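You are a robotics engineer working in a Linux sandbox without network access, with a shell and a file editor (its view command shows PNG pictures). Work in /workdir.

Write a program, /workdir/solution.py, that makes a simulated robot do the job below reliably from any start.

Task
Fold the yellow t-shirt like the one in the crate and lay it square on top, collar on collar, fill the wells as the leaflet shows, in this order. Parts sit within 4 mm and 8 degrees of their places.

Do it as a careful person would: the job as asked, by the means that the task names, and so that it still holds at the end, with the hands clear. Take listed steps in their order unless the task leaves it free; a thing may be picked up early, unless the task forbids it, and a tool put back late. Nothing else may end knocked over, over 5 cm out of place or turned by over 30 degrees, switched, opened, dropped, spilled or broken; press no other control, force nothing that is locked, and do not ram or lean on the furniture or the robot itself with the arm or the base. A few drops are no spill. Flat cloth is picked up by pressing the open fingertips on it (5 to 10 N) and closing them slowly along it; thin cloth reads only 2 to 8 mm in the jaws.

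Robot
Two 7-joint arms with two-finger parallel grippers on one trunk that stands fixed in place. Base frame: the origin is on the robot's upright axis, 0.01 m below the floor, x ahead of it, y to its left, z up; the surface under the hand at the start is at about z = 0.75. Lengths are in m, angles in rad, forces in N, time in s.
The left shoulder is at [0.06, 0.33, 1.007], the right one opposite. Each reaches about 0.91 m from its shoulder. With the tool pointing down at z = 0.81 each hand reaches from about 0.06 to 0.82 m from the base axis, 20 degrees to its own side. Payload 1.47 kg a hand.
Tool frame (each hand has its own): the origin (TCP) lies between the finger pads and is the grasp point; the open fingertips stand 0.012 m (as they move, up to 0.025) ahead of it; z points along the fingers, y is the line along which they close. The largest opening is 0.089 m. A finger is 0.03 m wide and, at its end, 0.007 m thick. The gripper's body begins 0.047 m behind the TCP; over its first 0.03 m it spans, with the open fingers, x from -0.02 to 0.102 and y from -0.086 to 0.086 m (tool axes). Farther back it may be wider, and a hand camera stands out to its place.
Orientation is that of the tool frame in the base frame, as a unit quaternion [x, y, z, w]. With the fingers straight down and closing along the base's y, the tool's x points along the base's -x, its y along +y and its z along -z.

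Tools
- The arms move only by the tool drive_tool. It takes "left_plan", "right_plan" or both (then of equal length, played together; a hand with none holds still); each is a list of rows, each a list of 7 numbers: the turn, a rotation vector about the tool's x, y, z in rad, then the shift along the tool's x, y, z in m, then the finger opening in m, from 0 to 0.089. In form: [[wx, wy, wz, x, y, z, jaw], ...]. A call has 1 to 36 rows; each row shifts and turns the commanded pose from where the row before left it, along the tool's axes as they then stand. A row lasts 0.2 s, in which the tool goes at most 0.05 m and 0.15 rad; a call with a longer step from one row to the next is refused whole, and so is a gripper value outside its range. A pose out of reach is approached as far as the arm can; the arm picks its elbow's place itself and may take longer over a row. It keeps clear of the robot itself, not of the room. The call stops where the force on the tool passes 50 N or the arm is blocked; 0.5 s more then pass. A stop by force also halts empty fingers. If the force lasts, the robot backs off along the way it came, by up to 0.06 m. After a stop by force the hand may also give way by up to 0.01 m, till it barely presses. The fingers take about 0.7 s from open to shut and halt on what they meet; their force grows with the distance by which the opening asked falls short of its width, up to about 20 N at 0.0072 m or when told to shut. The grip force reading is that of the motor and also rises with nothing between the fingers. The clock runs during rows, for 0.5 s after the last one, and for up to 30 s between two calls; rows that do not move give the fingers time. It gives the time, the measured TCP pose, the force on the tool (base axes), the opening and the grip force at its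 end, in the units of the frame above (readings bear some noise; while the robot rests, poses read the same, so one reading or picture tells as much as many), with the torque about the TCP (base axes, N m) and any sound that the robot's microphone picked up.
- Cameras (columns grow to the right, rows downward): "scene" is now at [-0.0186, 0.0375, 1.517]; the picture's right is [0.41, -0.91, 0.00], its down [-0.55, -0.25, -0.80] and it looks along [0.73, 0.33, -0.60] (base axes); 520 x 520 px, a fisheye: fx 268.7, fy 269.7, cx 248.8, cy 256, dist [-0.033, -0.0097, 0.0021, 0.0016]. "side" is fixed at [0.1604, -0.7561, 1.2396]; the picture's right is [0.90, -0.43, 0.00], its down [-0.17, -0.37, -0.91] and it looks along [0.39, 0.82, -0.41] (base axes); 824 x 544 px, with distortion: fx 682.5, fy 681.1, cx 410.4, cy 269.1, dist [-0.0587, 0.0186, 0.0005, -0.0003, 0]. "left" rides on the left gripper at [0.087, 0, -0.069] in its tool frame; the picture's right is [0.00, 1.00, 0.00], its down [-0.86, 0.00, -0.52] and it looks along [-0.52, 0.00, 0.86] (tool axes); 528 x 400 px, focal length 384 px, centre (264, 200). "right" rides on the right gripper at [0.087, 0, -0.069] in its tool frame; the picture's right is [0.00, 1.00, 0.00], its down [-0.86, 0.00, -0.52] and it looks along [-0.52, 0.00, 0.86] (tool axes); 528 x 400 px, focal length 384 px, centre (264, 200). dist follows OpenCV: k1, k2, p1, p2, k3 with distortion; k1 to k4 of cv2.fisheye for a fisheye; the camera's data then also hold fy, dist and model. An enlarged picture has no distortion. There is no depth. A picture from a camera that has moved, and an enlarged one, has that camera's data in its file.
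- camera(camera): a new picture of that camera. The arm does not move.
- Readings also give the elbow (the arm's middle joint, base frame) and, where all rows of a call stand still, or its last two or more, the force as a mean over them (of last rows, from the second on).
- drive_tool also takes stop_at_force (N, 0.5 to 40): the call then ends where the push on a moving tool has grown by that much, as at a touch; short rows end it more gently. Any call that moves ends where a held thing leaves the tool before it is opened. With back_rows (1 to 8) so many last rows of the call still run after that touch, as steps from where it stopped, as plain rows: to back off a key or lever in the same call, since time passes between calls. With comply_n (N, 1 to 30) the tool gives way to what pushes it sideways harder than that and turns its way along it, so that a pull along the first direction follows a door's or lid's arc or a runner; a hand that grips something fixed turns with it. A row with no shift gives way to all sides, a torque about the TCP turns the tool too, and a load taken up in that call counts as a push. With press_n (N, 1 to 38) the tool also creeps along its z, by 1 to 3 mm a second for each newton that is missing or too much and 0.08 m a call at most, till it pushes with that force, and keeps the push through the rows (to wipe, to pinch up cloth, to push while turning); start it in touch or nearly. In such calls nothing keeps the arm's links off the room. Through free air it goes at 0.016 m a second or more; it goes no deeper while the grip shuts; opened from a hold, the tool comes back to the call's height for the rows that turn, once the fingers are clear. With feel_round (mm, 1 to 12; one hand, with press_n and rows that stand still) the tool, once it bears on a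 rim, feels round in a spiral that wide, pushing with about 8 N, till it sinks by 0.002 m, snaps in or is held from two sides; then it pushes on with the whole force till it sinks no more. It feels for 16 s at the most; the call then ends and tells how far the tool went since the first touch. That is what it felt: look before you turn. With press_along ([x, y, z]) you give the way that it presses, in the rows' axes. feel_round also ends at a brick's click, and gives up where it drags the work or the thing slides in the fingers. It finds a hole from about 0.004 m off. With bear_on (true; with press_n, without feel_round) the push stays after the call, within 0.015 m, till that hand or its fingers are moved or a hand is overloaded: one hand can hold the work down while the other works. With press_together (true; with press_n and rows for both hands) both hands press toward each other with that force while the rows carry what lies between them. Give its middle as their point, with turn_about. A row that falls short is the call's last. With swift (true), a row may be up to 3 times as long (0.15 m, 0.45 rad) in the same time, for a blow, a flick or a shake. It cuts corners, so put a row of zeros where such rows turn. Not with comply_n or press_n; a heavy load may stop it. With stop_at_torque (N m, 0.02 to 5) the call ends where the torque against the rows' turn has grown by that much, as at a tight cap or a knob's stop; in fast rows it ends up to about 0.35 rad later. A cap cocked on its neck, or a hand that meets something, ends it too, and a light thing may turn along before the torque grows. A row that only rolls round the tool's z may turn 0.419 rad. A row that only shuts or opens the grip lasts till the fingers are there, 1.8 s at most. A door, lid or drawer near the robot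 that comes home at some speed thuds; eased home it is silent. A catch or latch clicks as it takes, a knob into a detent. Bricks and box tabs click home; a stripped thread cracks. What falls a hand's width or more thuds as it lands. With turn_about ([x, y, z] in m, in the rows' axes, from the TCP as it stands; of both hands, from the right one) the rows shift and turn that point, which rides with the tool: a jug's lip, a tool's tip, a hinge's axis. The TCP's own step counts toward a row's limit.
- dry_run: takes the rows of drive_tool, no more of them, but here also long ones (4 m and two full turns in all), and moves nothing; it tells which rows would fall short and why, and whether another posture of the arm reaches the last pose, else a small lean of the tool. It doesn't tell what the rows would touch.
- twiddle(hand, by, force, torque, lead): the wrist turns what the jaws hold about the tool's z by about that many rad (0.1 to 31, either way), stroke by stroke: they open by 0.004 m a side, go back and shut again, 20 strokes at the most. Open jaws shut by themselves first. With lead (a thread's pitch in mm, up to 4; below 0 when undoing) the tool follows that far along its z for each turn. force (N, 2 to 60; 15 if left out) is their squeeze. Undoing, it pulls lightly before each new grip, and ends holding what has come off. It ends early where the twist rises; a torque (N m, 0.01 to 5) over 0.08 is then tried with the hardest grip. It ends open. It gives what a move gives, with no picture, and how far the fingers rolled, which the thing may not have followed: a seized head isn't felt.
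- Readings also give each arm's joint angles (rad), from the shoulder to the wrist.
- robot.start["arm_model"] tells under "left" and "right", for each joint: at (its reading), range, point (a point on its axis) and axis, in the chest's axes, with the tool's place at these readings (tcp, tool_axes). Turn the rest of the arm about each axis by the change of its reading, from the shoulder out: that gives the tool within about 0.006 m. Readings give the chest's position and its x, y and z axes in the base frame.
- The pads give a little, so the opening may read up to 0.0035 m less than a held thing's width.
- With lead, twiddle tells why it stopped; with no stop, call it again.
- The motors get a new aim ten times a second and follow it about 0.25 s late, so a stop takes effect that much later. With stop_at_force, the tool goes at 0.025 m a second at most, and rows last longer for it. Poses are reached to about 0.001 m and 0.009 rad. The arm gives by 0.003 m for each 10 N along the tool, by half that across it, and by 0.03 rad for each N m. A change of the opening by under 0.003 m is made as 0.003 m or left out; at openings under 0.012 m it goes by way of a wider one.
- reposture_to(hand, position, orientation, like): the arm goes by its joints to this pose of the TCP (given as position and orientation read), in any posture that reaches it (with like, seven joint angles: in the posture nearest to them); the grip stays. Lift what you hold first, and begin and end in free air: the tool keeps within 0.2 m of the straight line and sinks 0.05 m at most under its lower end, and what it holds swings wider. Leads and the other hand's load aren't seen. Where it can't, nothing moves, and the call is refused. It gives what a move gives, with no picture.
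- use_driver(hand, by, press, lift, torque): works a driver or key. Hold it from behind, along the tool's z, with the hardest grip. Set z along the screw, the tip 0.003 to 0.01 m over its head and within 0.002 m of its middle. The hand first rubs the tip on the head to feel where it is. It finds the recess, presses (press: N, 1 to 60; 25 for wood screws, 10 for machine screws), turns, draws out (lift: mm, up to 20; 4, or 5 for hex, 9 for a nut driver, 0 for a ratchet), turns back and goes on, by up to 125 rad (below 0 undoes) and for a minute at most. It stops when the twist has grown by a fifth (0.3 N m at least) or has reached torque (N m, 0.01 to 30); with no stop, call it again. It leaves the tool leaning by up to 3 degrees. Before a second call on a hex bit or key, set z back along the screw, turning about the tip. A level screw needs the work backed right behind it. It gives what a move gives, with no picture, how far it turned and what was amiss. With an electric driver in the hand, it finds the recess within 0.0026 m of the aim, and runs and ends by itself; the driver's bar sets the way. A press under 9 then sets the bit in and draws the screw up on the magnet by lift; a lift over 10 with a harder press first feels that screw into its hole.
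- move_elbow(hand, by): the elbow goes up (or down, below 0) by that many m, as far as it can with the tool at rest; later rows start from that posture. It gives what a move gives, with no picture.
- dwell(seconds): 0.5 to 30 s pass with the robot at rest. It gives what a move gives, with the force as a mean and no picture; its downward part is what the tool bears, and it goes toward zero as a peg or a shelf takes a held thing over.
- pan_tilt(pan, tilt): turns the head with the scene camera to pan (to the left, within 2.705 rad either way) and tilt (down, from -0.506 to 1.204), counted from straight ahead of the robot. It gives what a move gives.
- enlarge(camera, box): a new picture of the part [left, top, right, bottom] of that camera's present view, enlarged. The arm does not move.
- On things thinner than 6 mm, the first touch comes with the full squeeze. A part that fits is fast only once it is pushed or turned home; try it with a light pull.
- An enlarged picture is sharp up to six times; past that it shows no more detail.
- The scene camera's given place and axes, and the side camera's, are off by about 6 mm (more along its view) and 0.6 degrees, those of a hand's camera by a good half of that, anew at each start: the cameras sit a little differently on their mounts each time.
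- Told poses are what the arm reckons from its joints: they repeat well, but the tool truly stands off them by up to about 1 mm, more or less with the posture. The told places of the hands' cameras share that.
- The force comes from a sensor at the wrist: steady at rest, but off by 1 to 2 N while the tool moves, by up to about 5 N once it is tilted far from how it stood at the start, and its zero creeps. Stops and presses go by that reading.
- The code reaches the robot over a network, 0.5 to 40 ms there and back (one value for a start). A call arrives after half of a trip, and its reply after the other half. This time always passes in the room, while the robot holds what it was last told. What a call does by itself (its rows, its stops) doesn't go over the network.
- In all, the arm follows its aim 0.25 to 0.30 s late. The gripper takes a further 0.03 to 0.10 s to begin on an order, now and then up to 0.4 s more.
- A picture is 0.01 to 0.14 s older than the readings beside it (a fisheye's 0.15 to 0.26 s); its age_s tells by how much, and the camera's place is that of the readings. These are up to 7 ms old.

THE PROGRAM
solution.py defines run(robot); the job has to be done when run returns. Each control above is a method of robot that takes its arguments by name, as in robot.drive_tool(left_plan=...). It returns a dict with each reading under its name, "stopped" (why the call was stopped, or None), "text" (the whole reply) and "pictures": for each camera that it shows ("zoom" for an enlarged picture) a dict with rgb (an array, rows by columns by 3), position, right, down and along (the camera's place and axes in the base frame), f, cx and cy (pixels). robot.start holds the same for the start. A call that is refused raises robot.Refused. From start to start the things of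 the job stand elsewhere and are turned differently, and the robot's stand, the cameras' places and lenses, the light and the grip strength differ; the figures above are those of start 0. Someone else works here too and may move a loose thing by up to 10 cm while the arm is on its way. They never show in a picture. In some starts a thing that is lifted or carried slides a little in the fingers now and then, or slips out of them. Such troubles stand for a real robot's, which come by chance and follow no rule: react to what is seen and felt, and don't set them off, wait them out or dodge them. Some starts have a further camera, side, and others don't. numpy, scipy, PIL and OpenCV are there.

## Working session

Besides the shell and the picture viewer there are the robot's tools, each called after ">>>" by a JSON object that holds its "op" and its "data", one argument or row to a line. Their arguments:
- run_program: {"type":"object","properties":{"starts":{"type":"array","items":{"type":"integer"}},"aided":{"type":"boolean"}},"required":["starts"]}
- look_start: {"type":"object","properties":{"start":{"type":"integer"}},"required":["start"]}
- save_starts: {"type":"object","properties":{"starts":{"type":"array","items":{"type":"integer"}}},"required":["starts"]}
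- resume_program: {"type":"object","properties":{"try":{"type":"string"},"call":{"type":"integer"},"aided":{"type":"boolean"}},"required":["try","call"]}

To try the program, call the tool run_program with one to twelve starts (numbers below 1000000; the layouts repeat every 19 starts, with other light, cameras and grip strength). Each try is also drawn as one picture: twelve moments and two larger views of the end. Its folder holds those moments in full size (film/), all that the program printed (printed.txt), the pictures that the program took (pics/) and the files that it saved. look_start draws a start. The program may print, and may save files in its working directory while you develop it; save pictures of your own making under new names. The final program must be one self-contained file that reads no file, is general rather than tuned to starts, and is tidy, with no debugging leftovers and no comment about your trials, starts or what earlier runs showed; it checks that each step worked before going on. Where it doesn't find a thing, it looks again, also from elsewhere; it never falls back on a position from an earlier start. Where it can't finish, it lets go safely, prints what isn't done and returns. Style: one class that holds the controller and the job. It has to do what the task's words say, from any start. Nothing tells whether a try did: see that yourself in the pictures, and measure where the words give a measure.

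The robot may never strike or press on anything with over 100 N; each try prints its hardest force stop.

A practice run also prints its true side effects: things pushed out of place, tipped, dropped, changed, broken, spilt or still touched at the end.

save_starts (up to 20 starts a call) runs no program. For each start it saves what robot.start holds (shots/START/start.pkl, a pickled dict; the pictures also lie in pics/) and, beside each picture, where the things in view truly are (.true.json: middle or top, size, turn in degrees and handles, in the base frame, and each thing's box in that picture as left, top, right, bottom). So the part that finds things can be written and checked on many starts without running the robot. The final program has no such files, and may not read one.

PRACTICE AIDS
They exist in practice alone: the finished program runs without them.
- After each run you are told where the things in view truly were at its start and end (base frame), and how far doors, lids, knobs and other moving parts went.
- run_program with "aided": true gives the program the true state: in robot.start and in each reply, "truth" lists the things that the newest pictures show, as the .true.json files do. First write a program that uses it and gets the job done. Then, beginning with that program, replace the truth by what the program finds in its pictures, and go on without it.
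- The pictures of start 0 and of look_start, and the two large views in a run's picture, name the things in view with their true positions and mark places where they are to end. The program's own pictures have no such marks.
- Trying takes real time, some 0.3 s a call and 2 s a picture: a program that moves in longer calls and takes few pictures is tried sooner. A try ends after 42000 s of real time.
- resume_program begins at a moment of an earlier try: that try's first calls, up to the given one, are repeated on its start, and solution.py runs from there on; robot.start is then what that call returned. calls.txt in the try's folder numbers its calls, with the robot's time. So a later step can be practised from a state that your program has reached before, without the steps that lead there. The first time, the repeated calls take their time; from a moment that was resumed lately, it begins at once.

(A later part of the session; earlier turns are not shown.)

```bash
cd /workdir && cat src/00_head.py src/05_util.py src/06_shapes.py src/10_motion.py
```

```text
"""Pack a gift crate: fold a t-shirt onto the one in the crate, then stand four parts in their wells."""
from collections import namedtuple
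from itertools import cycle, islice, pairwise, product

import cv2
import numpy as np
from scipy.ndimage import binary_fill_holes, maximum_filter1d
from scipy.optimize import least_squares, minimize
from scipy.spatial.transform import Rotation

HANDS = ('left', 'right')
SIDE = dict(left=1, right=-1)
OUTWARD = dict(left=np.pi / 2, right=-np.pi / 2)     # headings of the tools with their cameras apart
UP = np.array([0.0, 0.0, 1.0])
FAR, LEFT = np.eye(2)
WIDE = 0.089                                # largest opening of the jaws
LENS = np.array([0.087, 0.0, -0.069])       # hand camera in the tool frame
LENS_TILT = 0.543                           # lean of the tool at which its camera looks straight down
WRIST = 0.247                               # from the wrist to the TCP
WRIST_REACH = 0.632                         # usable distance from shoulder to wrist

CRATE = (0.0, 0.0, 0.311, 0.371)            # shapes in the crate's frame: x away from the robot, y to the left
CRATE_INSIDE = (0.0, 0.0, 0.295, 0.355)
RIM, STRIP, FLOOR = 0.036, 0.027, 0.008     # heights of the crate's rim, the top of its wells and its floor
PILE, PILE_TOP = (-0.003, 0.05, 0.244, 0.215), 0.029
HEM = 0.470                                 # depth on the bench at which the spread shirt has its hem
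CELL = 0.002                                # grid on which cloth is mapped
BERRIES = 150                               # cells that the red of the shirt's print covers at least

# In the leaflet's order: footprint, outline of the top, height, the well, and bands of colour by shares of the height.
Part = namedtuple('Part', 'size top height well bands')
PARTS = {
    'coffee tin': Part((0.052,), (0.052,), 0.095, (-0.1085, -0.1306, 0.054), dict(red=(0.03, 0.85))),
    'honey jar': Part((0.044,), (0.0385,), 0.065, (-0.036, -0.1306, 0.046), dict(amber=(0.05, 0.22), white=(0.33, 0.62))),
    'nut tin': Part((0.056,), (0.056,), 0.056, (0.0362, -0.1306, 0.058), dict(blue=(0.04, 0.8))),
    'soap carton': Part((0.05, 0.028), (0.05, 0.028), 0.07, (0.1093, -0.1306, 0.052, 0.03), dict(white=(0.05, 0.95)))}
LEAVES = dict(green=(0.68, 0.82))           # the band of their labels' leaves, which tells top from bottom

# The left half of the shirt's outline when it lies flat, from the middle of its hem, with the collar toward the robot.
SHIRT = np.array([(0, 0), (0, 0.175), (-0.283, 0.17), (-0.27, 0.207), (-0.36, 0.265), (-0.472, 0.053), (-0.458, 0)])




def unit(v):
    v = np.asarray(v, float)
    return v / max(np.linalg.norm(v), 1e-9)


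def norm(v):
    return np.linalg.norm(v, axis=-1)


def heading(v):
    return float(np.arctan2(v[1], v[0]))


def ray(angle):
    return np.stack([np.cos(angle), np.sin(angle)], -1)


def wrap(angle, period=2 * np.pi):
    return (angle + period / 2) % period - period / 2


def at(xy, z):
    """Points of the plane, set at height z."""
    xy = np.asarray(xy, float)
    return np.concatenate([xy, np.broadcast_to(np.asarray(z, float)[..., None], xy.shape[:-1] + (1,))], -1)


def outward(frame, points):
    """Points given in a plane frame (x, y, turn), in the frame around it."""
    c, s = ray(frame[2])
    return np.asarray(points, float) @ np.array([[c, s], [-s, c]]) + frame[:2]


def inward(frame, points):
    c, s = ray(frame[2])
    return (np.asarray(points, float) - frame[:2]) @ np.array([[c, -s], [s, c]])


def tilt(lean, toward):
    """The turn that swings something pointing down toward the given heading."""
    return Rotation.from_rotvec(lean * np.array([np.sin(toward), -np.cos(toward), 0.0]))


def tool(yaw, lean=0.0):
    """Fingers down with the camera side toward yaw, then swung that way by lean."""
    return tilt(lean, yaw) * Rotation.from_euler('xz', [np.pi, yaw])


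def grid(low, high, cell):
    """Points of a rectangle of the plane, as an array of x by y by 2."""
    return np.stack(np.meshgrid(*[np.arange(a, b, cell) for a, b in zip(low, high)], indexing='ij'), -1)


def disc(radius):
    return cv2.getStructuringElement(cv2.MORPH_ELLIPSE, (2 * radius + 1,) * 2)


def blobs(mask):
    """The connected pieces of a mask, largest first."""
    count, labels, stats, _ = cv2.connectedComponentsWithStats(mask.astype(np.uint8))
    return [labels == i for i in sorted(range(1, count), key=lambda i: -stats[i, cv2.CC_STAT_AREA])[:12]]


def colours(rgb):
    """Masks of the colours that matter here. In the sun, yellow is clipped in red and green;
    white is what is paler than its surroundings."""
    r, g, b = np.moveaxis(rgb.astype(np.float32) + 4, -1, 0)
    clipped = (g > 220) & (g > 0.97 * r)
    yellow = (b < 0.68 * g + 1.5 * np.maximum(g - 0.88 * r, 0)) & (g > 0.72 * r) & (g < 1.06 * r) & (g > 35)
    return dict(yellow=yellow | (clipped & (b < 0.94 * g)),
                glare=clipped & (b >= 0.94 * g),
                red=(r > 1.45 * g) & (r > 1.45 * b) & (g < 1.3 * b) & (r > 35),
                amber=(b < 0.58 * g) & (g < 0.76 * r) & (r > 50),
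                green=(g > 1.06 * r) & (g > 1.2 * b) & (g > 35),
                blue=(b > 1.3 * r) & (b > 1.1 * g) & (b > 25),
                white=(b > 0.76 * r) & (b < 1.3 * r) & (b > np.minimum(1.15 * cv2.blur(b, (151, 151)), 240)))
def outline(*shapes):
    """Points and normals' headings along circles (x, y, diameter) and rectangles (x, y, length, width)."""
    points, normals = [], []
    for x, y, *size in shapes:
        if len(size) == 1:
            angles = np.linspace(0, 2 * np.pi, 48, endpoint=False)
            points.append([x, y] + size[0] / 2 * ray(angles))
        else:
            angles = np.repeat(np.arange(4) * np.pi / 2, 12)
            along = np.tile(np.linspace(-0.88, 0.88, 12), 4)[:, None] * ray(angles + np.pi / 2)
            points.append([x, y] + (ray(angles) + along) * size / 2)
        normals.append(angles)
    return np.concatenate(points), np.concatenate(normals)


def beyond(frame, size, points):
    """How far points lie outside a circle or rectangle of this size; below 0 inside it."""
    points = inward(frame, points)
    if len(size) == 1:
        return norm(points) - size[0] / 2
    out = abs(points) - np.divide(size, 2)
    return norm(np.maximum(out, 0)) + np.minimum(out.max(-1), 0)




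class Packer:
    """Controller and job. Once the bench is found, x runs from its front edge to the back,
    y from the crate's left wall to the left and z from its top upward."""

    def __init__(self, robot):
        self.robot = robot
        self.last = robot.start
        self.model = robot.start.get('arm_model')
        self.origin = np.array([0.0, 0.0, 0.745])
        self.axes = Rotation.identity()
        self.jaw = {h: WIDE for h in HANDS}
        self.holding = set()
        self.parked = set(HANDS)
        self.mount = {h: np.zeros(6) for h in HANDS}
        self.greys = {h: [] for h in HANDS}
        self.crate = None
        self.berths = {}
        self.line = self.fold_line = None
        self.bench = grid([-0.02, -0.3], [0.6, 0.82], CELL)
        self.shots = []
        self.cloth = None
        self.heaped, self.folded = True, False
        self.parts = {}
        self.ruled_out = []
        self.done = []

    # ------------------------------------------------------------------ moving

    def note(self, *words):
        print('[%.0f]' % self.last['time'], *[np.round(w, 4) if isinstance(w, (np.ndarray, float, np.floating)) else w for w in words], flush=True)

    def local(self, point):
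        return self.axes.inv().apply(np.asarray(point, float) - self.origin)

    def pose(self, h):
        return self.local(self.last[h + '_position']), self.axes.inv() * Rotation.from_quat(self.last[h + '_orientation'])

    def width(self, h):
        return self.last[h + '_grip_width']

    def load(self, h):
        return self.last[h + '_wrist_force'][2]

    def shoulder(self, h):
        return self.local([0.06, 0.33 if h == 'left' else -0.33, 1.007])

    def bearing(self, h, point):
        return heading(np.asarray(point)[:2] - self.shoulder(h)[:2])

    def distance(self, h, point):
        return float(norm(np.asarray(point)[:2] - self.shoulder(h)[:2]))

    def depth(self, h, y, reach):
        """How far along a line across the bench a hand gets with this reach."""
        x, dy = self.shoulder(h)[:2] - [0, y]
        return x + np.sqrt(max(0.0, reach ** 2 - dy ** 2))

    def stretch(self, h, p, R):
        """How far the wrist is from the shoulder with the tool at this pose."""
        z = R.apply(UP)
        v = p - WRIST * z - self.shoulder(h)
        return float(np.hypot(v @ z, norm(v - (v @ z) * z) - 0.076))

    @staticmethod
    def tip(jaw):
        """How far the fingertips stand ahead of the TCP at this opening."""
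        return np.sqrt(0.055 ** 2 - (jaw / 2 - 0.009) ** 2) - 0.030

    def fingertips(self, h):
        p, R = self.pose(h)
        return p + R.apply(UP * self.tip(self.jaw[h]))

    def tips_at(self, xy, z, R, jaw):
        """The way point that has the fingertips over xy, their lowest corner at height z."""
        low = abs(R.apply([0.015, 0, 0])[2]) + abs(R.apply([0, jaw / 2 + 0.004, 0])[2])
        return at(xy, z + low) - R.apply(UP * self.tip(jaw)), R, jaw

    def over(self, h, xy, z, yaw, jaw=0.0, lean=0.0, cant=0.0):
        """Like tips_at, with the tool leaning from or toward the shoulder as much as the reach asks for."""
        yaw = np.clip(yaw, self.bearing(h, xy) - 2.8, self.bearing(h, xy) + 2.8)
        for lean in np.arange(lean - 4 * max(0.0, 0.27 - self.distance(h, xy)), 1.7, 0.03):
            way = self.tips_at(xy, z, tilt(lean, self.bearing(h, xy)) * tool(yaw, cant), jaw)
            if self.stretch(h, *way[:2]) < WRIST_REACH - 0.006 or lean > 1.0 + 2.5 * z:
                break
        return way

    def yaw(self, h):
        """Heading of the tool's camera side, counted so that it lies within the wrist's turn."""
        p, R = self.pose(h)
        return self.yaw_of(h, p, R)

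    def yaw_of(self, h, p, R):
        q = R.as_quat()
        return self.bearing(h, p) + wrap(2 * np.arctan2(q[1], q[0]) - self.bearing(h, p))

    def rows(self, ways, step, turn):
        """Rows of drive_tool that lead through way points (position, orientation, opening)."""
        now = {h: (*self.pose(h), self.jaw[h]) for h in ways}
        rows = {h: [] for h in ways}
        for goals in zip(*ways.values()):
            goals = dict(zip(ways, goals))
            spin = {h: (now[h][1].inv() * goals[h][1]).as_rotvec() for h in ways}
            n = int(max(max(norm(goals[h][0] - now[h][0]) / step, norm(spin[h]) / turn) for h in ways)) + 1
            for h in ways:
                (p, R, jaw), (q, _, opening) = now[h], goals[h]
                for i in range(n):
                    shift = (R * Rotation.from_rotvec(spin[h] * i / n)).inv().apply((q - p) / n)
                    gap = np.clip(jaw + (opening - jaw) * (i + 1) / n, 0, WIDE)
                    rows[h].append([float(x) for x in (*spin[h] / n, *shift, gap)])
            now = goals
        return rows

    def move(self, ways, step=0.048, rest=0, slack=0.02, **options):
        """Drive through way points, {hand: [way, ...]}. Tells whether a stop that was asked for ended it.
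        Raises RuntimeError where something held is lost, or the arm is stopped otherwise or falls short."""
        swift = step > 0.05
        if swift:
            options['swift'] = True
        rows = self.rows(ways, step, 0.4 if swift else 0.148)
        for h in ways:
            rows[h] += [[0.0] * 6 + rows[h][-1][6:]] * rest
        for first in range(0, len(rows[h]), 36):
            plans = {h + '_plan': rows[h][first:first + 36] for h in ways}
            self.last = self.robot.drive_tool(**plans, **options)
            self.jaw.update({h: plans[h + '_plan'][-1][6] for h in ways})
            why = self.last['stopped']
            if not why:
                continue
            if 'left the tool' in why and not self.holding & set(ways):
                return self.move({h: w[-1:] for h, w in ways.items()}, step, rest, slack, **options)
            if 'asked' in why:
                return True
            raise RuntimeError(why)
        if not all(self.arrived(h, ways[h][-1]) for h in ways):
            self.last = self.robot.dwell(seconds=0.5)
        for h in ways:
            if norm(self.pose(h)[0] - ways[h][-1][0]) > slack:
                self.note('SHORT', h, ways[h][-1][0], self.pose(h)[0], self.last[h + '_joint angles'], self.last['text'][:400])
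                raise RuntimeError('the %s arm falls short' % h)
        return False

    def go(self, h, *ways, **options):
        return self.move({h: list(ways)}, **options)

    def shifted(self, h, by, jaw=None):
        p, R = self.pose(h)
        return p + by, R, self.jaw[h] if jaw is None else jaw

    def arrived(self, h, way, within=0.004):
        p, R = self.pose(h)
        return norm(p - way[0]) < within and (R.inv() * way[1]).magnitude() < 0.06

    def posture(self, h, way):
        """Joint angles that reach a way point with the elbow up and the forearm hardly rolled."""
        arm = self.model[h]
        goal = self.axes.apply(way[0]) + self.origin - self.last['chest position']

        def misses(angles):
            p, R = np.array(arm['tcp']), Rotation.from_matrix(np.transpose(arm['tool_axes']))
            for point, axis, by in reversed(list(zip(arm['point'], arm['axis'], angles - arm['at']))):
                turn = Rotation.from_rotvec(by * unit(axis))
                p, R = point + turn.apply(p - point), turn * R
            return [*p - goal, *0.3 * ((self.axes * way[1]).inv() * R).as_rotvec(), 0.01 * angles[2], 0.006 * angles[4]]

        swing, roll = heading(goal - arm['point'][0]), self.bearing(h, way[0]) - self.yaw_of(h, *way[:2])
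        guess = np.clip([-SIDE[h] * swing, 0.2, 0, 1.6, 0, 0.8, -SIDE[h] * roll], -3, 3)
        return least_squares(misses, guess, bounds=np.transpose(arm['range']), max_nfev=15).x

    def swing(self, h, way):
        """Go toward a way point by the joints wherever a straight move would twist the arm out of its posture."""
        now, like = self.last[h + '_joint angles'], self.posture(h, way)
        if (min(abs(now[1]), abs(like[1])) > 0.25 and now[1] * like[1] > 0
                and max(abs(now[k] - like[k]) for k in (2, 4)) < 0.9 and abs(now[6] - like[6]) < 4):
            return
        try:
            self.last = self.robot.reposture_to(hand=h, position=(self.axes.apply(way[0]) + self.origin).tolist(),
                                                orientation=(self.axes * way[1]).as_quat().tolist(), like=like.tolist())
        except self.robot.Refused as e:
            self.note('REFUSED', h, e, now, like)
            return
        if self.last['stopped']:
            raise RuntimeError(self.last['stopped'])

    def travel(self, goals, clear=0.17, slack=0.008):
        """Take hands through free air to {hand: way}: up to a clear height, across, and down.
        A hand that has nothing to do is first put aside."""
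        for h in set(HANDS) - set(goals) - self.parked - self.holding:
            self.park(h)
        self.parked -= set(goals)
        self.glide(goals, clear)
        if slack < np.inf and not all(self.arrived(h, goal) for h, goal in goals.items()):
            self.move({h: [goal] for h, goal in goals.items()}, rest=1, slack=slack)

    def glide(self, goals, clear=0.17):
        low = {h: [self.shifted(h, UP * (clear - self.pose(h)[0][2]))] for h in goals if self.pose(h)[0][2] < clear - 0.01}
        if low:
            self.move(low, 0.1, slack=0.05)
        ways = {}
        for h, (q, S, jaw) in goals.items():
            top = at(q[:2], max(q[2], clear))
            self.swing(h, (at(q[:2], max(q[2], 0.18)), S))
            p, R = self.pose(h)
            a, b = self.yaw(h), self.yaw_of(h, q, S)
            leans = [(X * tool(y).inv()).as_rotvec() for X, y in ((R, a), (S, b))]
            middle = Rotation.from_rotvec(np.mean(leans, 0)) * tool((a + b) / 2)
            ways[h] = [((p + top) / 2, middle, jaw), (top, S, jaw), (q, S, jaw)]
        self.move(ways, 0.13, slack=np.inf)

    def rest_pose(self, h):
        out = SIDE[h] * 0.5 - self.axes.as_rotvec()[2]
        return at(self.shoulder(h)[:2] + 0.36 * ray(out), 0.33), tool(out, 0.2), WIDE

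    def park(self, *hands):
        self.glide({h: self.rest_pose(h) for h in hands})
        self.parked |= set(hands)

    # ------------------------------------------------------------------ pictures

    def picture(self, h):
        """A picture of a hand's camera, with what is needed to project into it."""
        shot = self.robot.camera(camera=h)['pictures'][h]
        return self.balanced(dict(hand=h, rgb=shot['rgb'], f=shot['f'], position=np.array(shot['position']),
                                  centre=np.array([shot['cx'], shot['cy']]) - 0.5,
                                  axes=np.array([shot['right'], shot['down'], shot['along']]).T))

    def balanced(self, shot):
        """Take the camera's colour cast out of a picture, going by how it has shown the open grey fingers."""
        greys = self.greys[shot['hand']]
        if self.jaw[shot['hand']] == WIDE:
            patch = grid([0.45, 0.32], [0.5, 0.44], 0.005).reshape(-1, 2)
            columns, rows = (np.concatenate([patch, patch * [-1, 1]]) * shot['f'] + shot['centre']).astype(int).T
            grey = shot['rgb'][rows, columns].mean(0) + 1
            greys.append(grey / grey[1])
        gain, level = [1.05, 1.0, 0.96] / np.median(greys, 0), shot['rgb'] / 255
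        level *= gain + np.maximum(1 - gain, 0) * level ** 6
        return dict(shot, rgb=np.clip(255 * level + 0.5, 0, 255).astype(np.uint8))

    def camera(self, shot):
        """Place and axes of a picture's camera, corrected for how it sits on its mount."""
        mount = self.mount[shot['hand']]
        axes = self.axes.inv().as_matrix() @ shot['axes'] @ Rotation.from_rotvec(mount[3:]).as_matrix()
        return self.local(shot['position'] + shot['axes'] @ mount[:3]), axes

    def project(self, shot, points):
        eye, axes = self.camera(shot)
        v = (points - eye) @ axes
        return (shot['f'] * v[..., :2] / np.maximum(v[..., 2:], 1e-3) + shot['centre']).astype(np.float32)

    def sight(self, shot, pixels):
        """The camera's place and the directions in which it sees these pixels."""
        eye, axes = self.camera(shot)
        v = at((pixels - shot['centre']) / shot['f'], 1.0) @ axes.T
        return eye, v / norm(v)[..., None]

    @staticmethod
    def unhidden(shot):
        """1 where the open fingers do not cover the picture."""
        seen = np.ones(shot['rgb'].shape[:2], np.float32)
        finger = np.array([[1.2, 0.8], [1.2, 0.6], [0.60, 0.10], [0.38, 0.10], [0.30, 0.34], [0.36, 0.8]])
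        for side in (1, -1):
            cv2.fillPoly(seen, [(finger * [side, 1] * shot['f'] + shot['centre']).astype(np.int32)], 0)
        return seen

    def sample(self, shot, image, points):
        """What an image made from this picture holds at a 2-D array of points."""
        return cv2.remap(image, self.project(shot, points), None, cv2.INTER_LINEAR)

    def view_pose(self, h, point, distance, yaw, slant, around):
        """The pose that looks at a point from as near to this slant as the arm allows."""
        for slant in sorted(np.arange(-0.3, 1.2, 0.02), key=lambda s: abs(s - slant)):
            swing = tilt(slant, self.bearing(h, point)) * tilt(around, self.bearing(h, point) + np.pi / 2)
            R = swing * tool(yaw, LENS_TILT)
            p = point + swing.apply(UP * distance) - R.apply(LENS)
            ahead = (p - R.apply(UP * WRIST) - self.shoulder(h))[:2] @ ray(self.bearing(h, point))
            if ahead > 0.16 and self.stretch(h, p, R) < WRIST_REACH - 0.015:
                break
        return p, R, WIDE

    def look(self, h, xy, distance, turn=0.0, slant=0.0, z=0.0, around=0.0):
        """Take a picture of a place, the camera's side turned by so much from straight away from the shoulder.
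        The view slants away from the shoulder, and by around to the left."""
        way = self.view_pose(h, at(xy, z), distance, self.bearing(h, xy) + turn, slant, around)
        self.travel({h: way}, slack=np.inf)
        self.go(h, self.shifted(h, 0))
        return self.picture(h)

    def look_around(self, point, distance):
        return [self.look(self.nearer(point), point[:2], distance, 0.0, slant, point[2], around)
                for slant, around in ((0.75, 0), (0.15, 0.55), (-0.3, 0), (0.15, -0.55))]

    def nearer(self, xy):
        return min(HANDS, key=lambda h: self.distance(h, xy))
```

```bash
cd /workdir && cat src/45_cloth.py
```

```text
    # ------------------------------------------------------------------ handling the shirt

    def level_way(self, h, places, z, yaw, jaw, lean=0.0):
        """Heading and lean, near those asked, that put both fingertips evenly on each of the places."""
        options = sorted((abs(turn) + 1.5 * abs(other - lean), yaw + turn, other)
                         for turn in np.arange(-1, 1.01, 0.1) for other in np.arange(-0.4, 1.11, 0.05))
        for _, yaw, lean in options:
            ways = [self.tips_at(xy, z, tool(yaw, lean), jaw) for xy in places]
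            if all(self.stretch(h, *way[:2]) < WRIST_REACH and self.clearance(way, self.obstacles('shirt')) > -0.003 for way in ways):
                return yaw, lean
        raise RuntimeError('the shirt is out of reach')

    def touch(self, ways, force):
        """Set fingertips down near way points, one hand after the other. Gives the way points that press with force."""
        self.travel({h: (p + UP * 0.04, R, jaw) for h, (p, R, jaw) in ways.items()}, 0.12, 0.05)
        pressed = {}
        for h, (p, R, jaw) in ways.items():
            idle = self.load(h)
            self.go(h, (p - UP * 0.02, R, jaw), step=0.004, stop_at_force=3)
            pressed[h] = self.pose(h)[0] - UP * np.clip(force - self.load(h) + idle, -8, force) * 0.0003, R, jaw
            self.note('touch', h, self.pose(h)[0] - p, self.load(h) - idle)
        return pressed

    def bear_down(self, h, way, *onward, **options):
        """Press the fingertips on the cloth at a way point, and keep pressing through the further ones."""
        start = self.touch({h: way}, 7)[h]
        self.go(h, start, start, start, *((at(p[:2], start[0][2]), R, jaw) for p, R, jaw in onward), step=0.015, rest=1,
                press_n=self.V.get('press', 6), press_along=way[1].inv().apply(-UP).tolist(), **options)
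        self.note('bear', h, self.pose(h)[0][2] - start[0][2], self.axes.inv().apply(self.last[h + '_wrist_force']))

    def pinch(self, grips, jaw=0.05, cant=0.0, z=0.0):
        """Pinch up cloth at {hand: (place, heading of the tool)}. Gives the headings used."""
        poses = {h: self.level_way(h, [xy], z, yaw, jaw, cant) for h, (xy, yaw) in grips.items()}

        def way(h, deeper):
            xy, (yaw, lean) = grips[h][0], poses[h]
            return self.tips_at(xy + deeper * self.inland(xy) + np.clip(0.04 * lean, -0.009, 0.009) * ray(yaw), z, tool(yaw, lean), jaw)

        for force, deeper in ((5, 0.0), (7, 0.012), (9, 0.024)):
            ways = self.touch({h: way(h, deeper) for h in grips if h not in self.holding}, force)
            self.move({h: [(p, R, jaw), (p - R.apply(UP) * (self.tip(0) - self.tip(jaw)), R, 0.0)] for h, (p, R, _) in ways.items()})
            self.note('pinch', {h: (np.round(grips[h][0], 3).tolist(), np.round(poses[h], 2).tolist(), self.width(h)) for h in grips})
            self.holding |= {h for h in ways if self.width(h) > 0.0013}
            if self.holding >= set(grips):
                return {h: poses[h][0] for h in grips}
        raise RuntimeError('the fingers have missed the cloth')

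    def lead(self, ways, **options):
        """Move with cloth in the fingers, and check that it is still there."""
        self.move(ways, **options)
        self.note('lead', [(np.round(self.pose(h)[0] - ways[h][-1][0], 3).tolist(), self.width(h), np.round(self.last[h + '_joint angles'], 1).tolist()) for h in ways])
        if min(map(self.width, ways)) < 0.0004:
            raise RuntimeError('the cloth has slipped from the fingers')

    def let_go(self, *hands, jaw=0.03):
        self.holding -= set(hands)
        self.move({h: [self.shifted(h, UP * z, jaw) for z in (0.002, 0.004, 0.09)] for h in hands})

    def abreast(self, span, yaws, *stops, cant=0.0):
        """Way points for both hands, span apart, at stops (frame of their middle, height, least lean)."""
        def way(h, frame, z, lean):
            xy = outward(np.array(frame), [0, SIDE[h] * span / 2])
            for yaw in np.linspace(frame[2] + yaws[h], self.bearing(h, xy), 16)[:8]:
                turned = self.over(h, xy, z, yaw, 0.0, lean, cant)
                if self.clearance(turned, self.obstacles('shirt')) > 0.004:
                    break
            return turned

        return {h: [way(h, *stop) for stop in stops] for h in HANDS}

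    def fan_out(self, place, yaw, twist):
        """Lift the shirt by a tip till it hangs free, turn it, and lay it out toward the left.
        Gives the points that it then covers."""
        yaw = self.pinch(dict(left=(place, yaw)), 0.06)['left']
        y, turned = self.line, 0.2 + twist
        self.lead(dict(left=[self.over('left', xy, z, yaw + share * (turned - yaw)) for xy, z, share in (
            (place, 0.1, 0), ((place + [0.14, y]) / 2, 0.45, 0.3), ((0.08, y + 0.04), 0.58, 0.65), ((0.238, y - 0.21), 0.58, 1))]), rest=4)
        self.lead(dict(left=[self.over('left', xy, z, turned) for xy, z in (
            ((0.226, y + 0.03), 0.29), ((0.214, y + 0.27), 0.04), ((0.21, y + 0.35), 0.012))]), step=0.1)
        self.let_go('left')
        return self.observe((0.22, self.line + 0.08))

    def within_reach(self, grips):
        """Where a tip is too far for the right hand, slide it nearer. Gives the grips on the tips as they then lie."""
        tips = {h: grips[h][0] for h in HANDS}
        excess = self.distance('right', tips['right']) - 0.81
        if excess < 0.06:
            return grips
        outs = {h: -self.inland(tips[h]) for h in HANDS}
        shift, place = -excess * ray(self.bearing('right', tips['right'])), tips['right'] - 0.055 * outs['right']
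        self.slide_cloth(place, place + shift)
        cloth = self.observe((0.2, self.line))
        tips['right'] = tips['right'] + shift
        return {h: self.corner(cloth, cloth[np.argmax(cloth @ outs[h] - 0.5 * norm(cloth - tips[h]))]) for h in HANDS}

    def hang_up(self, grips):
        """Lift the shirt by two tips and stretch it between the hands. Gives their distance."""
        yaws, square = self.pinch(grips), dict(left=0.0, right=0.0)
        (left, _), (right, _) = (grips[h] for h in HANDS)
        frame, aloft = at((left + right) / 2, heading(left - right) - np.pi / 2), ((0.2, self.line, 0), 0.43, 0)
        ways = self.abreast(min(0.44, norm(left - right)), {h: yaws[h] - frame[2] for h in HANDS}, (frame, 0.1, 0))
        self.lead({h: ways[h] + high for h, high in self.abreast(min(0.43, norm(left - right)), square, aloft).items()})
        self.lead(self.abreast(0.53, square, aloft), stop_at_force=3)
        span = norm(self.fingertips('left') - self.fingertips('right')) - 0.015
        self.note('span', span)
        return span

    def spread(self, grips, by_cuffs=True):
        """Hang the shirt up and lay it out toward the robot: as far as the bench's edge if it hangs by its cuffs,
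        else just far enough to show its corners. Where the right hand cannot reach far, it is laid askew."""
        span, y, skew = self.hang_up(self.within_reach(grips)), self.line, 0.0
        x = self.depth('right', y - span / 2 - 0.08, 0.89)
        y -= np.clip(2 * (self.distance('right', (0.35, y - span / 2)) - 0.85), 0, 0.08 if x > 0.31 else 0.05)
        if not by_cuffs or span < 0.45:
            x = min(0.3, x - 0.03)
            stops = (0, 0.33, 0), (x - 0.07, 0.38 - x, 0.3), (x - 0.07, 0.015, 0.3)
        else:
            if x < 0.31:
                skew = -np.arcsin(min(0.6, (0.37 - x) / (span / 2)))
            x = x - 0.02 - np.sin(skew) * span / 2 if skew else 0.385
            stops = (0.01, 0.36, 0), (0.19, 0.18, 0.4), (0.32, 0.05, 0.4), (0.355, 0.012, 0.3)
            if not self.print_shows(np.array([0.2, self.line, 0.38])):
                stops = stops[0], (0.19, 0.2, 0.4), (0.335, 0.115, 0.3), (0.235, 0.01, 0.3), (0.355, 0.008, 0.3)
        ways = self.abreast(span, dict(left=0.0, right=0.0), *((at(outward(np.array([x, y, skew]), [-back, 0]), skew), z, lean)
                                                               for back, z, lean in ((0, 0.4, 0), *stops)))
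        self.lead({h: way[:1] for h, way in ways.items()}, rest=3, slack=0.04)
        self.lead({h: way[1:] for h, way in ways.items()})
        self.let_go(*HANDS)

    def brush_open(self, frame):
        """Hold the shirt down with one hand and brush its turned-back top over the bench's edge with the other."""
        bearing = self.bearing('right', (0.25, frame[1] - 0.09))
        pin = outward(frame, [0.25 - frame[0], -0.09 if bearing > 0.35 else -0.14])
        pin -= max(0.0, self.distance('right', pin) - 0.865) * ray(bearing)
        self.bear_down('right', self.over('right', pin, 0.0, bearing, 0.024, 0.8), bear_on=True)
        self.holding.add('right')
        for x, y in ((0.168, 0), (0.118, 0.11), (0.108, -0.08)):
            start = outward(frame, [x - frame[0], y])
            start[0] -= max(0.0, 0.13 - inward(at(pin, bearing), start)[1]) / np.sin(bearing)
            if start[0] < 0.02:
                continue
            end = np.array([-0.025, start[1] + 0.3 * y])
            ways = [self.over('left', xy, z, np.pi / 2, 0.016) for xy, z in ((start, 0.05), (start, 0.008), (end, 0.008))]
            self.travel(dict(left=ways[0]), 0.07)
            self.go('left', *ways[1:], step=0.025, slack=0.05)
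            self.note('pin', self.load('right'))
        self.holding.clear()
        self.move({h: [self.shifted(h, UP * 0.1)] for h in HANDS})

    def slide_cloth(self, place, goal, turn=0.0):
        """Press open fingertips on the shirt and slide it over the bench."""
        h = self.handier(place, goal)
        yaw, lean = self.level_way(h, [place, goal], 0.0, 0.0, 0.085)
        self.bear_down(h, *(self.tips_at(xy, 0.0, tool(yaw + share * turn, lean), 0.085) for xy, share in ((place, -0.5), (goal, 0.5))))
        self.go(h, self.shifted(h, UP * 0.15))

    def handier(self, *places):
        """The left hand, unless the places are far for it and less so for the right one."""
        return min(HANDS, key=lambda h: max(0.8, *(self.distance(h, xy) for xy in places)))

    def fold_depth(self, y, side):
        """The greatest depth at which a hand can fold in a side of the shirt whose middle lies at y."""
        return max(min(self.depth(h, y + side * 0.165, 0.875), self.depth(h, y + side * 0.044, 0.89)) for h in HANDS)

    def shunt(self, frame):
        """Turn the shirt straighter by pulling it at the end that has room, so that the rest trails."""
        if frame[0] < 0.385:
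            place = outward(frame, [-0.07, 0.12 * np.sign(frame[2])])
            self.slide_cloth(place, place + min(0.15, 0.38 - place[0]) * ray(0.7 * frame[2]), -0.6 * frame[2])
        else:
            self.slide_cloth(outward(frame, [-0.28, 0]), np.array([0.078, frame[1]]), -frame[2])

    def open_top(self):
        """Where the shirt's body lies flat, turn it straight, open its top and draw it onto the bench
        as far as leaves its hem in reach. Gives what fit_shirt gives."""
        def refit():
            self.observe((0.24, y))
            return self.fit_shirt()

        (frame, body, top), shunted, drawn = self.fit_shirt(), False, False
        for _ in range(7):
            self.note('FIT', frame, body, top)
            y = np.clip(frame[1], self.line - 0.02, max(self.line, frame[1] - 0.05))
            goal = np.array([np.clip(min(self.fold_depth(y, side) for side in (1, -1)) + 0.05, 0.415, HEM), y])
            if body > 0.02 + 0.02 * (shunted or drawn):
                break
            shunted = not drawn and (abs(frame[2]) > 0.2 or (shunted and frame[0] >= 0.385))
            if shunted:
                self.shunt(frame)
            elif frame[0] - 0.1 * abs(frame[2]) > goal[0] - 0.025:
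                break
            else:
                if frame[0] < 0.39 and not drawn:
                    self.brush_open(frame)
                    moved, body, _ = refit()
                    self.note('BRUSHED', moved - frame, body)
                    frame = moved if body < 0.04 else frame
                hold = np.array([-max(0.09, self.distance(self.nearer(goal), goal) - 0.84), np.clip(0.35 * frame[2], -0.1, 0.1)])
                self.slide_cloth(outward(frame, hold), goal + hold, -frame[2])
                drawn = True
            frame, body, top = refit()
        return frame, body, top

    def unfold(self):
        """Bring the shirt to lie flat on its face, with its collar toward the robot. Gives its frame.
        It is spread by its cuffs where they show, and else fanned out from a tip and spread by the fan's ends."""
        self.observe((0.22, self.line + 0.12))
        fans, spreads = cycle(((LEFT, 0.0), (FAR + 0.4 * LEFT, 0.0), (LEFT, -np.pi), (-LEFT, 0.0))), 0
        for _ in range(self.V.get('rounds', 16)):
            frame, body, top = self.open_top()
            cloth, face_up = self.bench[self.cloth], body < 0.02 and self.face_up()
            if body < 0.015 and top < 0.03 and not face_up:
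                return frame
            cuffs = None if face_up or spreads == 2 else self.cuffs(cloth)
            spreads = spreads + 1 if cuffs else 0
            self.note('ROUND', 'cuffs' if cuffs else 'flip' if face_up else 'fan')
            if cuffs:
                self.spread(cuffs)
            elif self.heaped:
                self.heaped = False
                cloth = self.fan_out(*self.loose_end(cloth), -np.pi)
                self.spread(self.fan_tips(cloth), by_cuffs=not self.face_up())
            else:
                toward, twist = (-LEFT, 0.0) if face_up else next(fans)
                for _ in range(5):
                    cloth = self.fan_out(*self.corner(cloth, cloth[np.argmax(cloth @ toward)]), twist)
                    apex, toward, twist = cloth[np.argmax(cloth @ LEFT)], -LEFT, 0.0
                    if face_up or norm(cloth - apex).max() > 0.49:
                        break
                end = cloth[np.argmax(norm(cloth - apex) - 0.5 * np.maximum(norm(cloth - self.shoulder('right')[:2]), 0.92))]
                self.spread(dict(left=self.corner(cloth, apex), right=self.corner(cloth, end, 0.0)), by_cuffs=False)
            self.observe((0.2, self.line))
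        raise RuntimeError('the shirt does not come to lie flat')

    def fold_over(self, start, end, stroke):
        """Pinch the cloth's edge, lay it over in an arc and stroke it down."""
        h = self.handier(start, end)
        yaw, lean = self.level_way(h, [start, end], 0.0, wrap(heading(end - start) + np.pi / 2, np.pi), 0.05)
        self.pinch({h: (start, yaw)}, cant=lean)
        R, top = self.pose(h)[1], 0.42 * norm(end - start)
        self.lead({h: [self.tips_at(start + share * (end - start), 0.013 + rise * top, R, 0.0)
                       for share, rise in ((0.04, 0.25), (0.18, 0.65), (0.5, 1), (0.82, 0.5), (1, 0))]})
        if stroke:
            self.holding.clear()
            on = end + 0.035 * unit(end - start)
            self.go(h, *(self.tips_at(xy, z, R, 0.024) for xy, z in ((end, 0.012), (end, 0.011), (on, 0.011), (on, 0.08))), step=0.03)
        else:
            self.let_go(h)

    def next_fold(self, frame, shirt, side, count):
        """Start and end of the next fold, after so many, of one side of the shirt, whose points are given with that side
        toward +y, and whether it is the sleeve's. None once the side is straight."""
        reach = self.fold_depth(frame[1], side) - outward(frame, [0, side * 0.165])[0]
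        (x, edge), hem, first = shirt[np.argmax(shirt @ [0.05, 1])], shirt[np.argmax(shirt @ [1, 1]), 0], count == 0
        sleeve = not first and x < -0.25 and edge > 0.16
        self.note('EDGE', side, count, x, edge)
        if sleeve:
            x, end = shirt[np.argmax(shirt @ [-0.3, 1]), 0] + 0.035, (-0.304, -0.035 + 0.006 * side)
        elif edge + 0.05 * x > (0.092 if count == 2 else 0.105):
            x = min(hem - 0.025, reach, hem if first else x)
            end = min(x - (hem + 0.005) * (x > hem - 0.06) - 0.015 * first, reach - 0.015), np.interp(edge, (0.12, 0.15), (self.V.get('mid', 0.065), 0.044))
        else:
            return None
        return np.array([(x, shirt[abs(shirt[:, 0] - x) < 0.006, 1].max() - 0.008), end]), sleeve

    def fold_sides(self, frame):
        """Fold in the hem's corner, the sleeve and whatever else lies too far out, on one side and then on the other.
        The opposite edge tells how far the shirt's middle line has crept meanwhile."""
        def flank(side):
            x, y = inward(frame, self.bench[self.cloth]).T
            return side * np.array([np.max(side * y * (abs(x - row) < 0.01)) for row in rows])

        rows, creep = np.linspace(-0.24, -0.04, 5), np.zeros(5)
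        for side in (1, -1):
            opposite = flank(-side) - creep
            for n in range(5):
                x, y = inward(frame, self.bench[self.cloth]).T
                fold = self.next_fold(frame, np.stack([x, side * (y - np.interp(x, rows, creep))], 1), side, n)
                if fold is None:
                    break
                (x, y), sleeve = fold[0].T, fold[1]
                self.fold_over(*outward(frame, np.stack([x, side * y + np.interp(x, rows, creep)], 1)), sleeve)
                self.observe((0.24, frame[1]))
                creep = np.clip(flank(-side) - opposite, -0.035, 0.035)
        if frame[0] < HEM - 0.024:
            y = self.box(self.bench[self.cloth])[0][1]
            goal = np.array([min(HEM - 0.1, max(self.depth(h, y, 0.86) for h in HANDS)), y])
            self.slide_cloth(goal - (HEM - frame[0]) * FAR, goal)
            self.observe((0.24, y))
        length, width = self.box(self.bench[self.cloth])[1]
        self.note('STRIP', length, width)
        if length < 0.42 or not 0.16 < width < 0.25:
            raise RuntimeError('the sides have not folded straight')

    def near_corners(self, inset, depth):
        """The frame between the near corners of the cloth, so far from its sides and its end, and their distance."""
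        cloth = self.bench[self.cloth]
        frame, size = self.box(cloth)
        x, y = inward(frame, cloth).T
        across = y[abs(x + size[0] / 2 - 0.05) < 0.01]
        span = max(np.ptp(across) - 2 * inset, 0.135)
        left, right = (outward(frame, [x[abs(y - across.mean() - side * (span / 2 - 0.01)) < 0.005].min() + depth,
                                       across.mean() + side * span / 2]) for side in (1, -1))
        return at((left + right) / 2, heading(left - right) - np.pi / 2), span

    def pinch_abreast(self, frame, span, jaw, cant=0.0):
        self.pinch({h: (outward(frame, [0, SIDE[h] * span / 2]), frame[2] + OUTWARD[h]) for h in HANDS}, jaw, cant)

    def draw_depth(self, y):
        """How far toward the robot the hands can draw the shirt along a line across the bench."""
        x = self.shoulder('left')[0]
        return max(-0.14, x + 0.65 * (self.depth('left', y + 0.075, 0.27) - x))

    def shift_strip(self, y):
        """Slide the folded strip sideways by turns at its two ends, till it lies near a line across the bench."""
        for _ in range(8):
            cloth = self.bench[self.cloth]
            ends = [cloth[abs(cloth[:, 0] - x) < 0.02].mean(0) for x in np.percentile(cloth[:, 0], [22, 78])]
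            place = max(ends, key=lambda end: abs(end[1] - y))
            if abs(place[1] - y) < 0.022:
                break
            shift = np.clip(0.9 * (y - place[1]), -0.08, 0.08)
            self.slide_cloth(place, place + shift * LEFT, shift / 0.29 * np.sign(place[0] - cloth[:, 0].mean()))
            self.observe((0.24, place[1]))

    def fold_in_half(self):
        """Take the strip by both shoulders, draw it back until its hem is in reach, and lay the shoulders on the hem.
        What the hands lack in room to draw back, they make up by lifting."""
        y = self.box(self.bench[self.cloth])[0][1]
        if abs(y - self.fold_line) > 0.05:
            self.shift_strip(self.fold_line)
        y = y if 0 < y - self.fold_line < 0.05 and self.distance('right', (0.27, y - 0.075)) < 0.83 else self.fold_line
        grip, span = self.near_corners(0.018, 0.014)
        back = self.draw_depth(y)
        lack = max(0.0, back + 0.426 - self.depth('right', y - 0.075, 0.885))
        self.pinch_abreast(grip, span, 0.06)
        arc = (0, 0.04 + 1.3 * lack), (0.035 - 0.1 * lack, 0.077 + 0.8 * lack), (0.13 - 0.4 * lack, 0.11 + 0.3 * lack), (0.31 - lack, 0.11)
        self.lead(self.abreast(span, OUTWARD, (grip, 0.02 + 0.3 * grip[0], 0), *(((back + on, y, 0), z, 0) for on, z in arc)), rest=1)
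        hem = self.find_hem(back + 0.33 - lack)
        self.note('HEM', hem, back, lack)
        gathered = np.clip(6 * sum(map(self.width, HANDS)) - 0.04, 0.0, 0.04)
        stops = [(at(outward(hem, [x - gathered, 0]), hem[2]), z, 0) for x, z in ((-0.025, 0.06), (0, 0.02))]
        self.lead(self.abreast(span, OUTWARD, *stops), step=0.04, slack=0.04)
        self.let_go(*HANDS)
        if hem[0] < 0.25:
            self.slide_cloth(outward(hem, [-0.07, 0]), np.array([0.195, y + 0.02]), -hem[2])
        self.find_packet()

    def lay_aside(self, h):
        """Lift the held shirt clear of everything and put it down in a heap on the free part of the bench."""
        ys = self.line + np.array(dict(left=(0.05, 0.28), right=(-0.1, -0.1))[h])
        stops = (self.fingertips(h)[:2], 0.5), ((0.2, ys[0]), 0.55), ((0.2, ys[1]), 0.05)
        self.go(h, *(self.over(h, xy, z, self.yaw(h)) for xy, z in stops), slack=np.inf)

    def fetch_shirt(self):
        """Take the shirt away from the crate, whether it lies in it or beside it."""
        if self.cloth is None:
            self.cloth = beyond(self.pile(), PILE[2:], self.bench) < 0
            self.pinch(dict(left=(outward(self.pile(), [-0.06, 0.06]), 0.0)), 0.06, z=PILE_TOP + 0.005)
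        else:
            self.pinch(dict(left=self.loose_end(self.observe((0.22, self.line)))), 0.06)
        self.lay_aside('left')
        self.let_go('left')
        self.observe((0.22, self.line + 0.12))

    def lay_on_pile(self):
        """Take the folded shirt by the corners of its fold and lay it on the one in the crate, collar first."""
        frame = self.find_packet()
        grip, span = self.near_corners(0.035, 0.017)
        self.pinch_abreast(grip, span, 0.07)
        self.folded = False
        pile, hang = at(outward(self.pile(), [0.006, 0.003]), self.crate[2]), PILE[2] - 0.041

        def stop(base, x, z):
            return at(outward(base, [PILE[2] / 2 + x, 0]), base[2]), z, 0.0

        high = hang + RIM + 0.03
        self.lead(self.abreast(span, OUTWARD, stop(frame, -hang, 0.04), stop(frame, -0.5 * hang, high),
                               *(stop(pile, x, high) for x in (-0.03, -0.01, -0.005, -0.005)),
                               *(stop(pile, -0.009 - back * hang, PILE_TOP + 0.012 + rise * hang)
                                 for back, rise in ((-0.02, 1), (0.2, 0.82), (0.6, 0.5), (0.95, 0.12), (1, 0)))), step=0.07)
        self.snap('held')
        self.holding.clear()
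        self.move({h: [self.tips_at(self.fingertips(h)[:2] - back * ray(pile[2]), PILE_TOP + z, self.pose(h)[1], 0.045)
                       for back, z in self.V.get('off', ((0.006, 0.015), (0.012, 0.018), (0.014, 0.024), (0.02, 0.05), (0.02, 0.1)))] for h in HANDS}, 0.03)
        self.cloth = None

    def check_pile(self):
        """Check that the shirt keeps to the pile's edges, with its print in the middle."""
        over, berries = self.inspect_pile()
        self.end()
        if over.max() > 0.025 or over.sum(0).max() > 0.03 or len(berries) < BERRIES / 3 or abs(np.median(berries[:, 1])) > 0.035:
            raise RuntimeError('the shirt does not lie square on the other')
```

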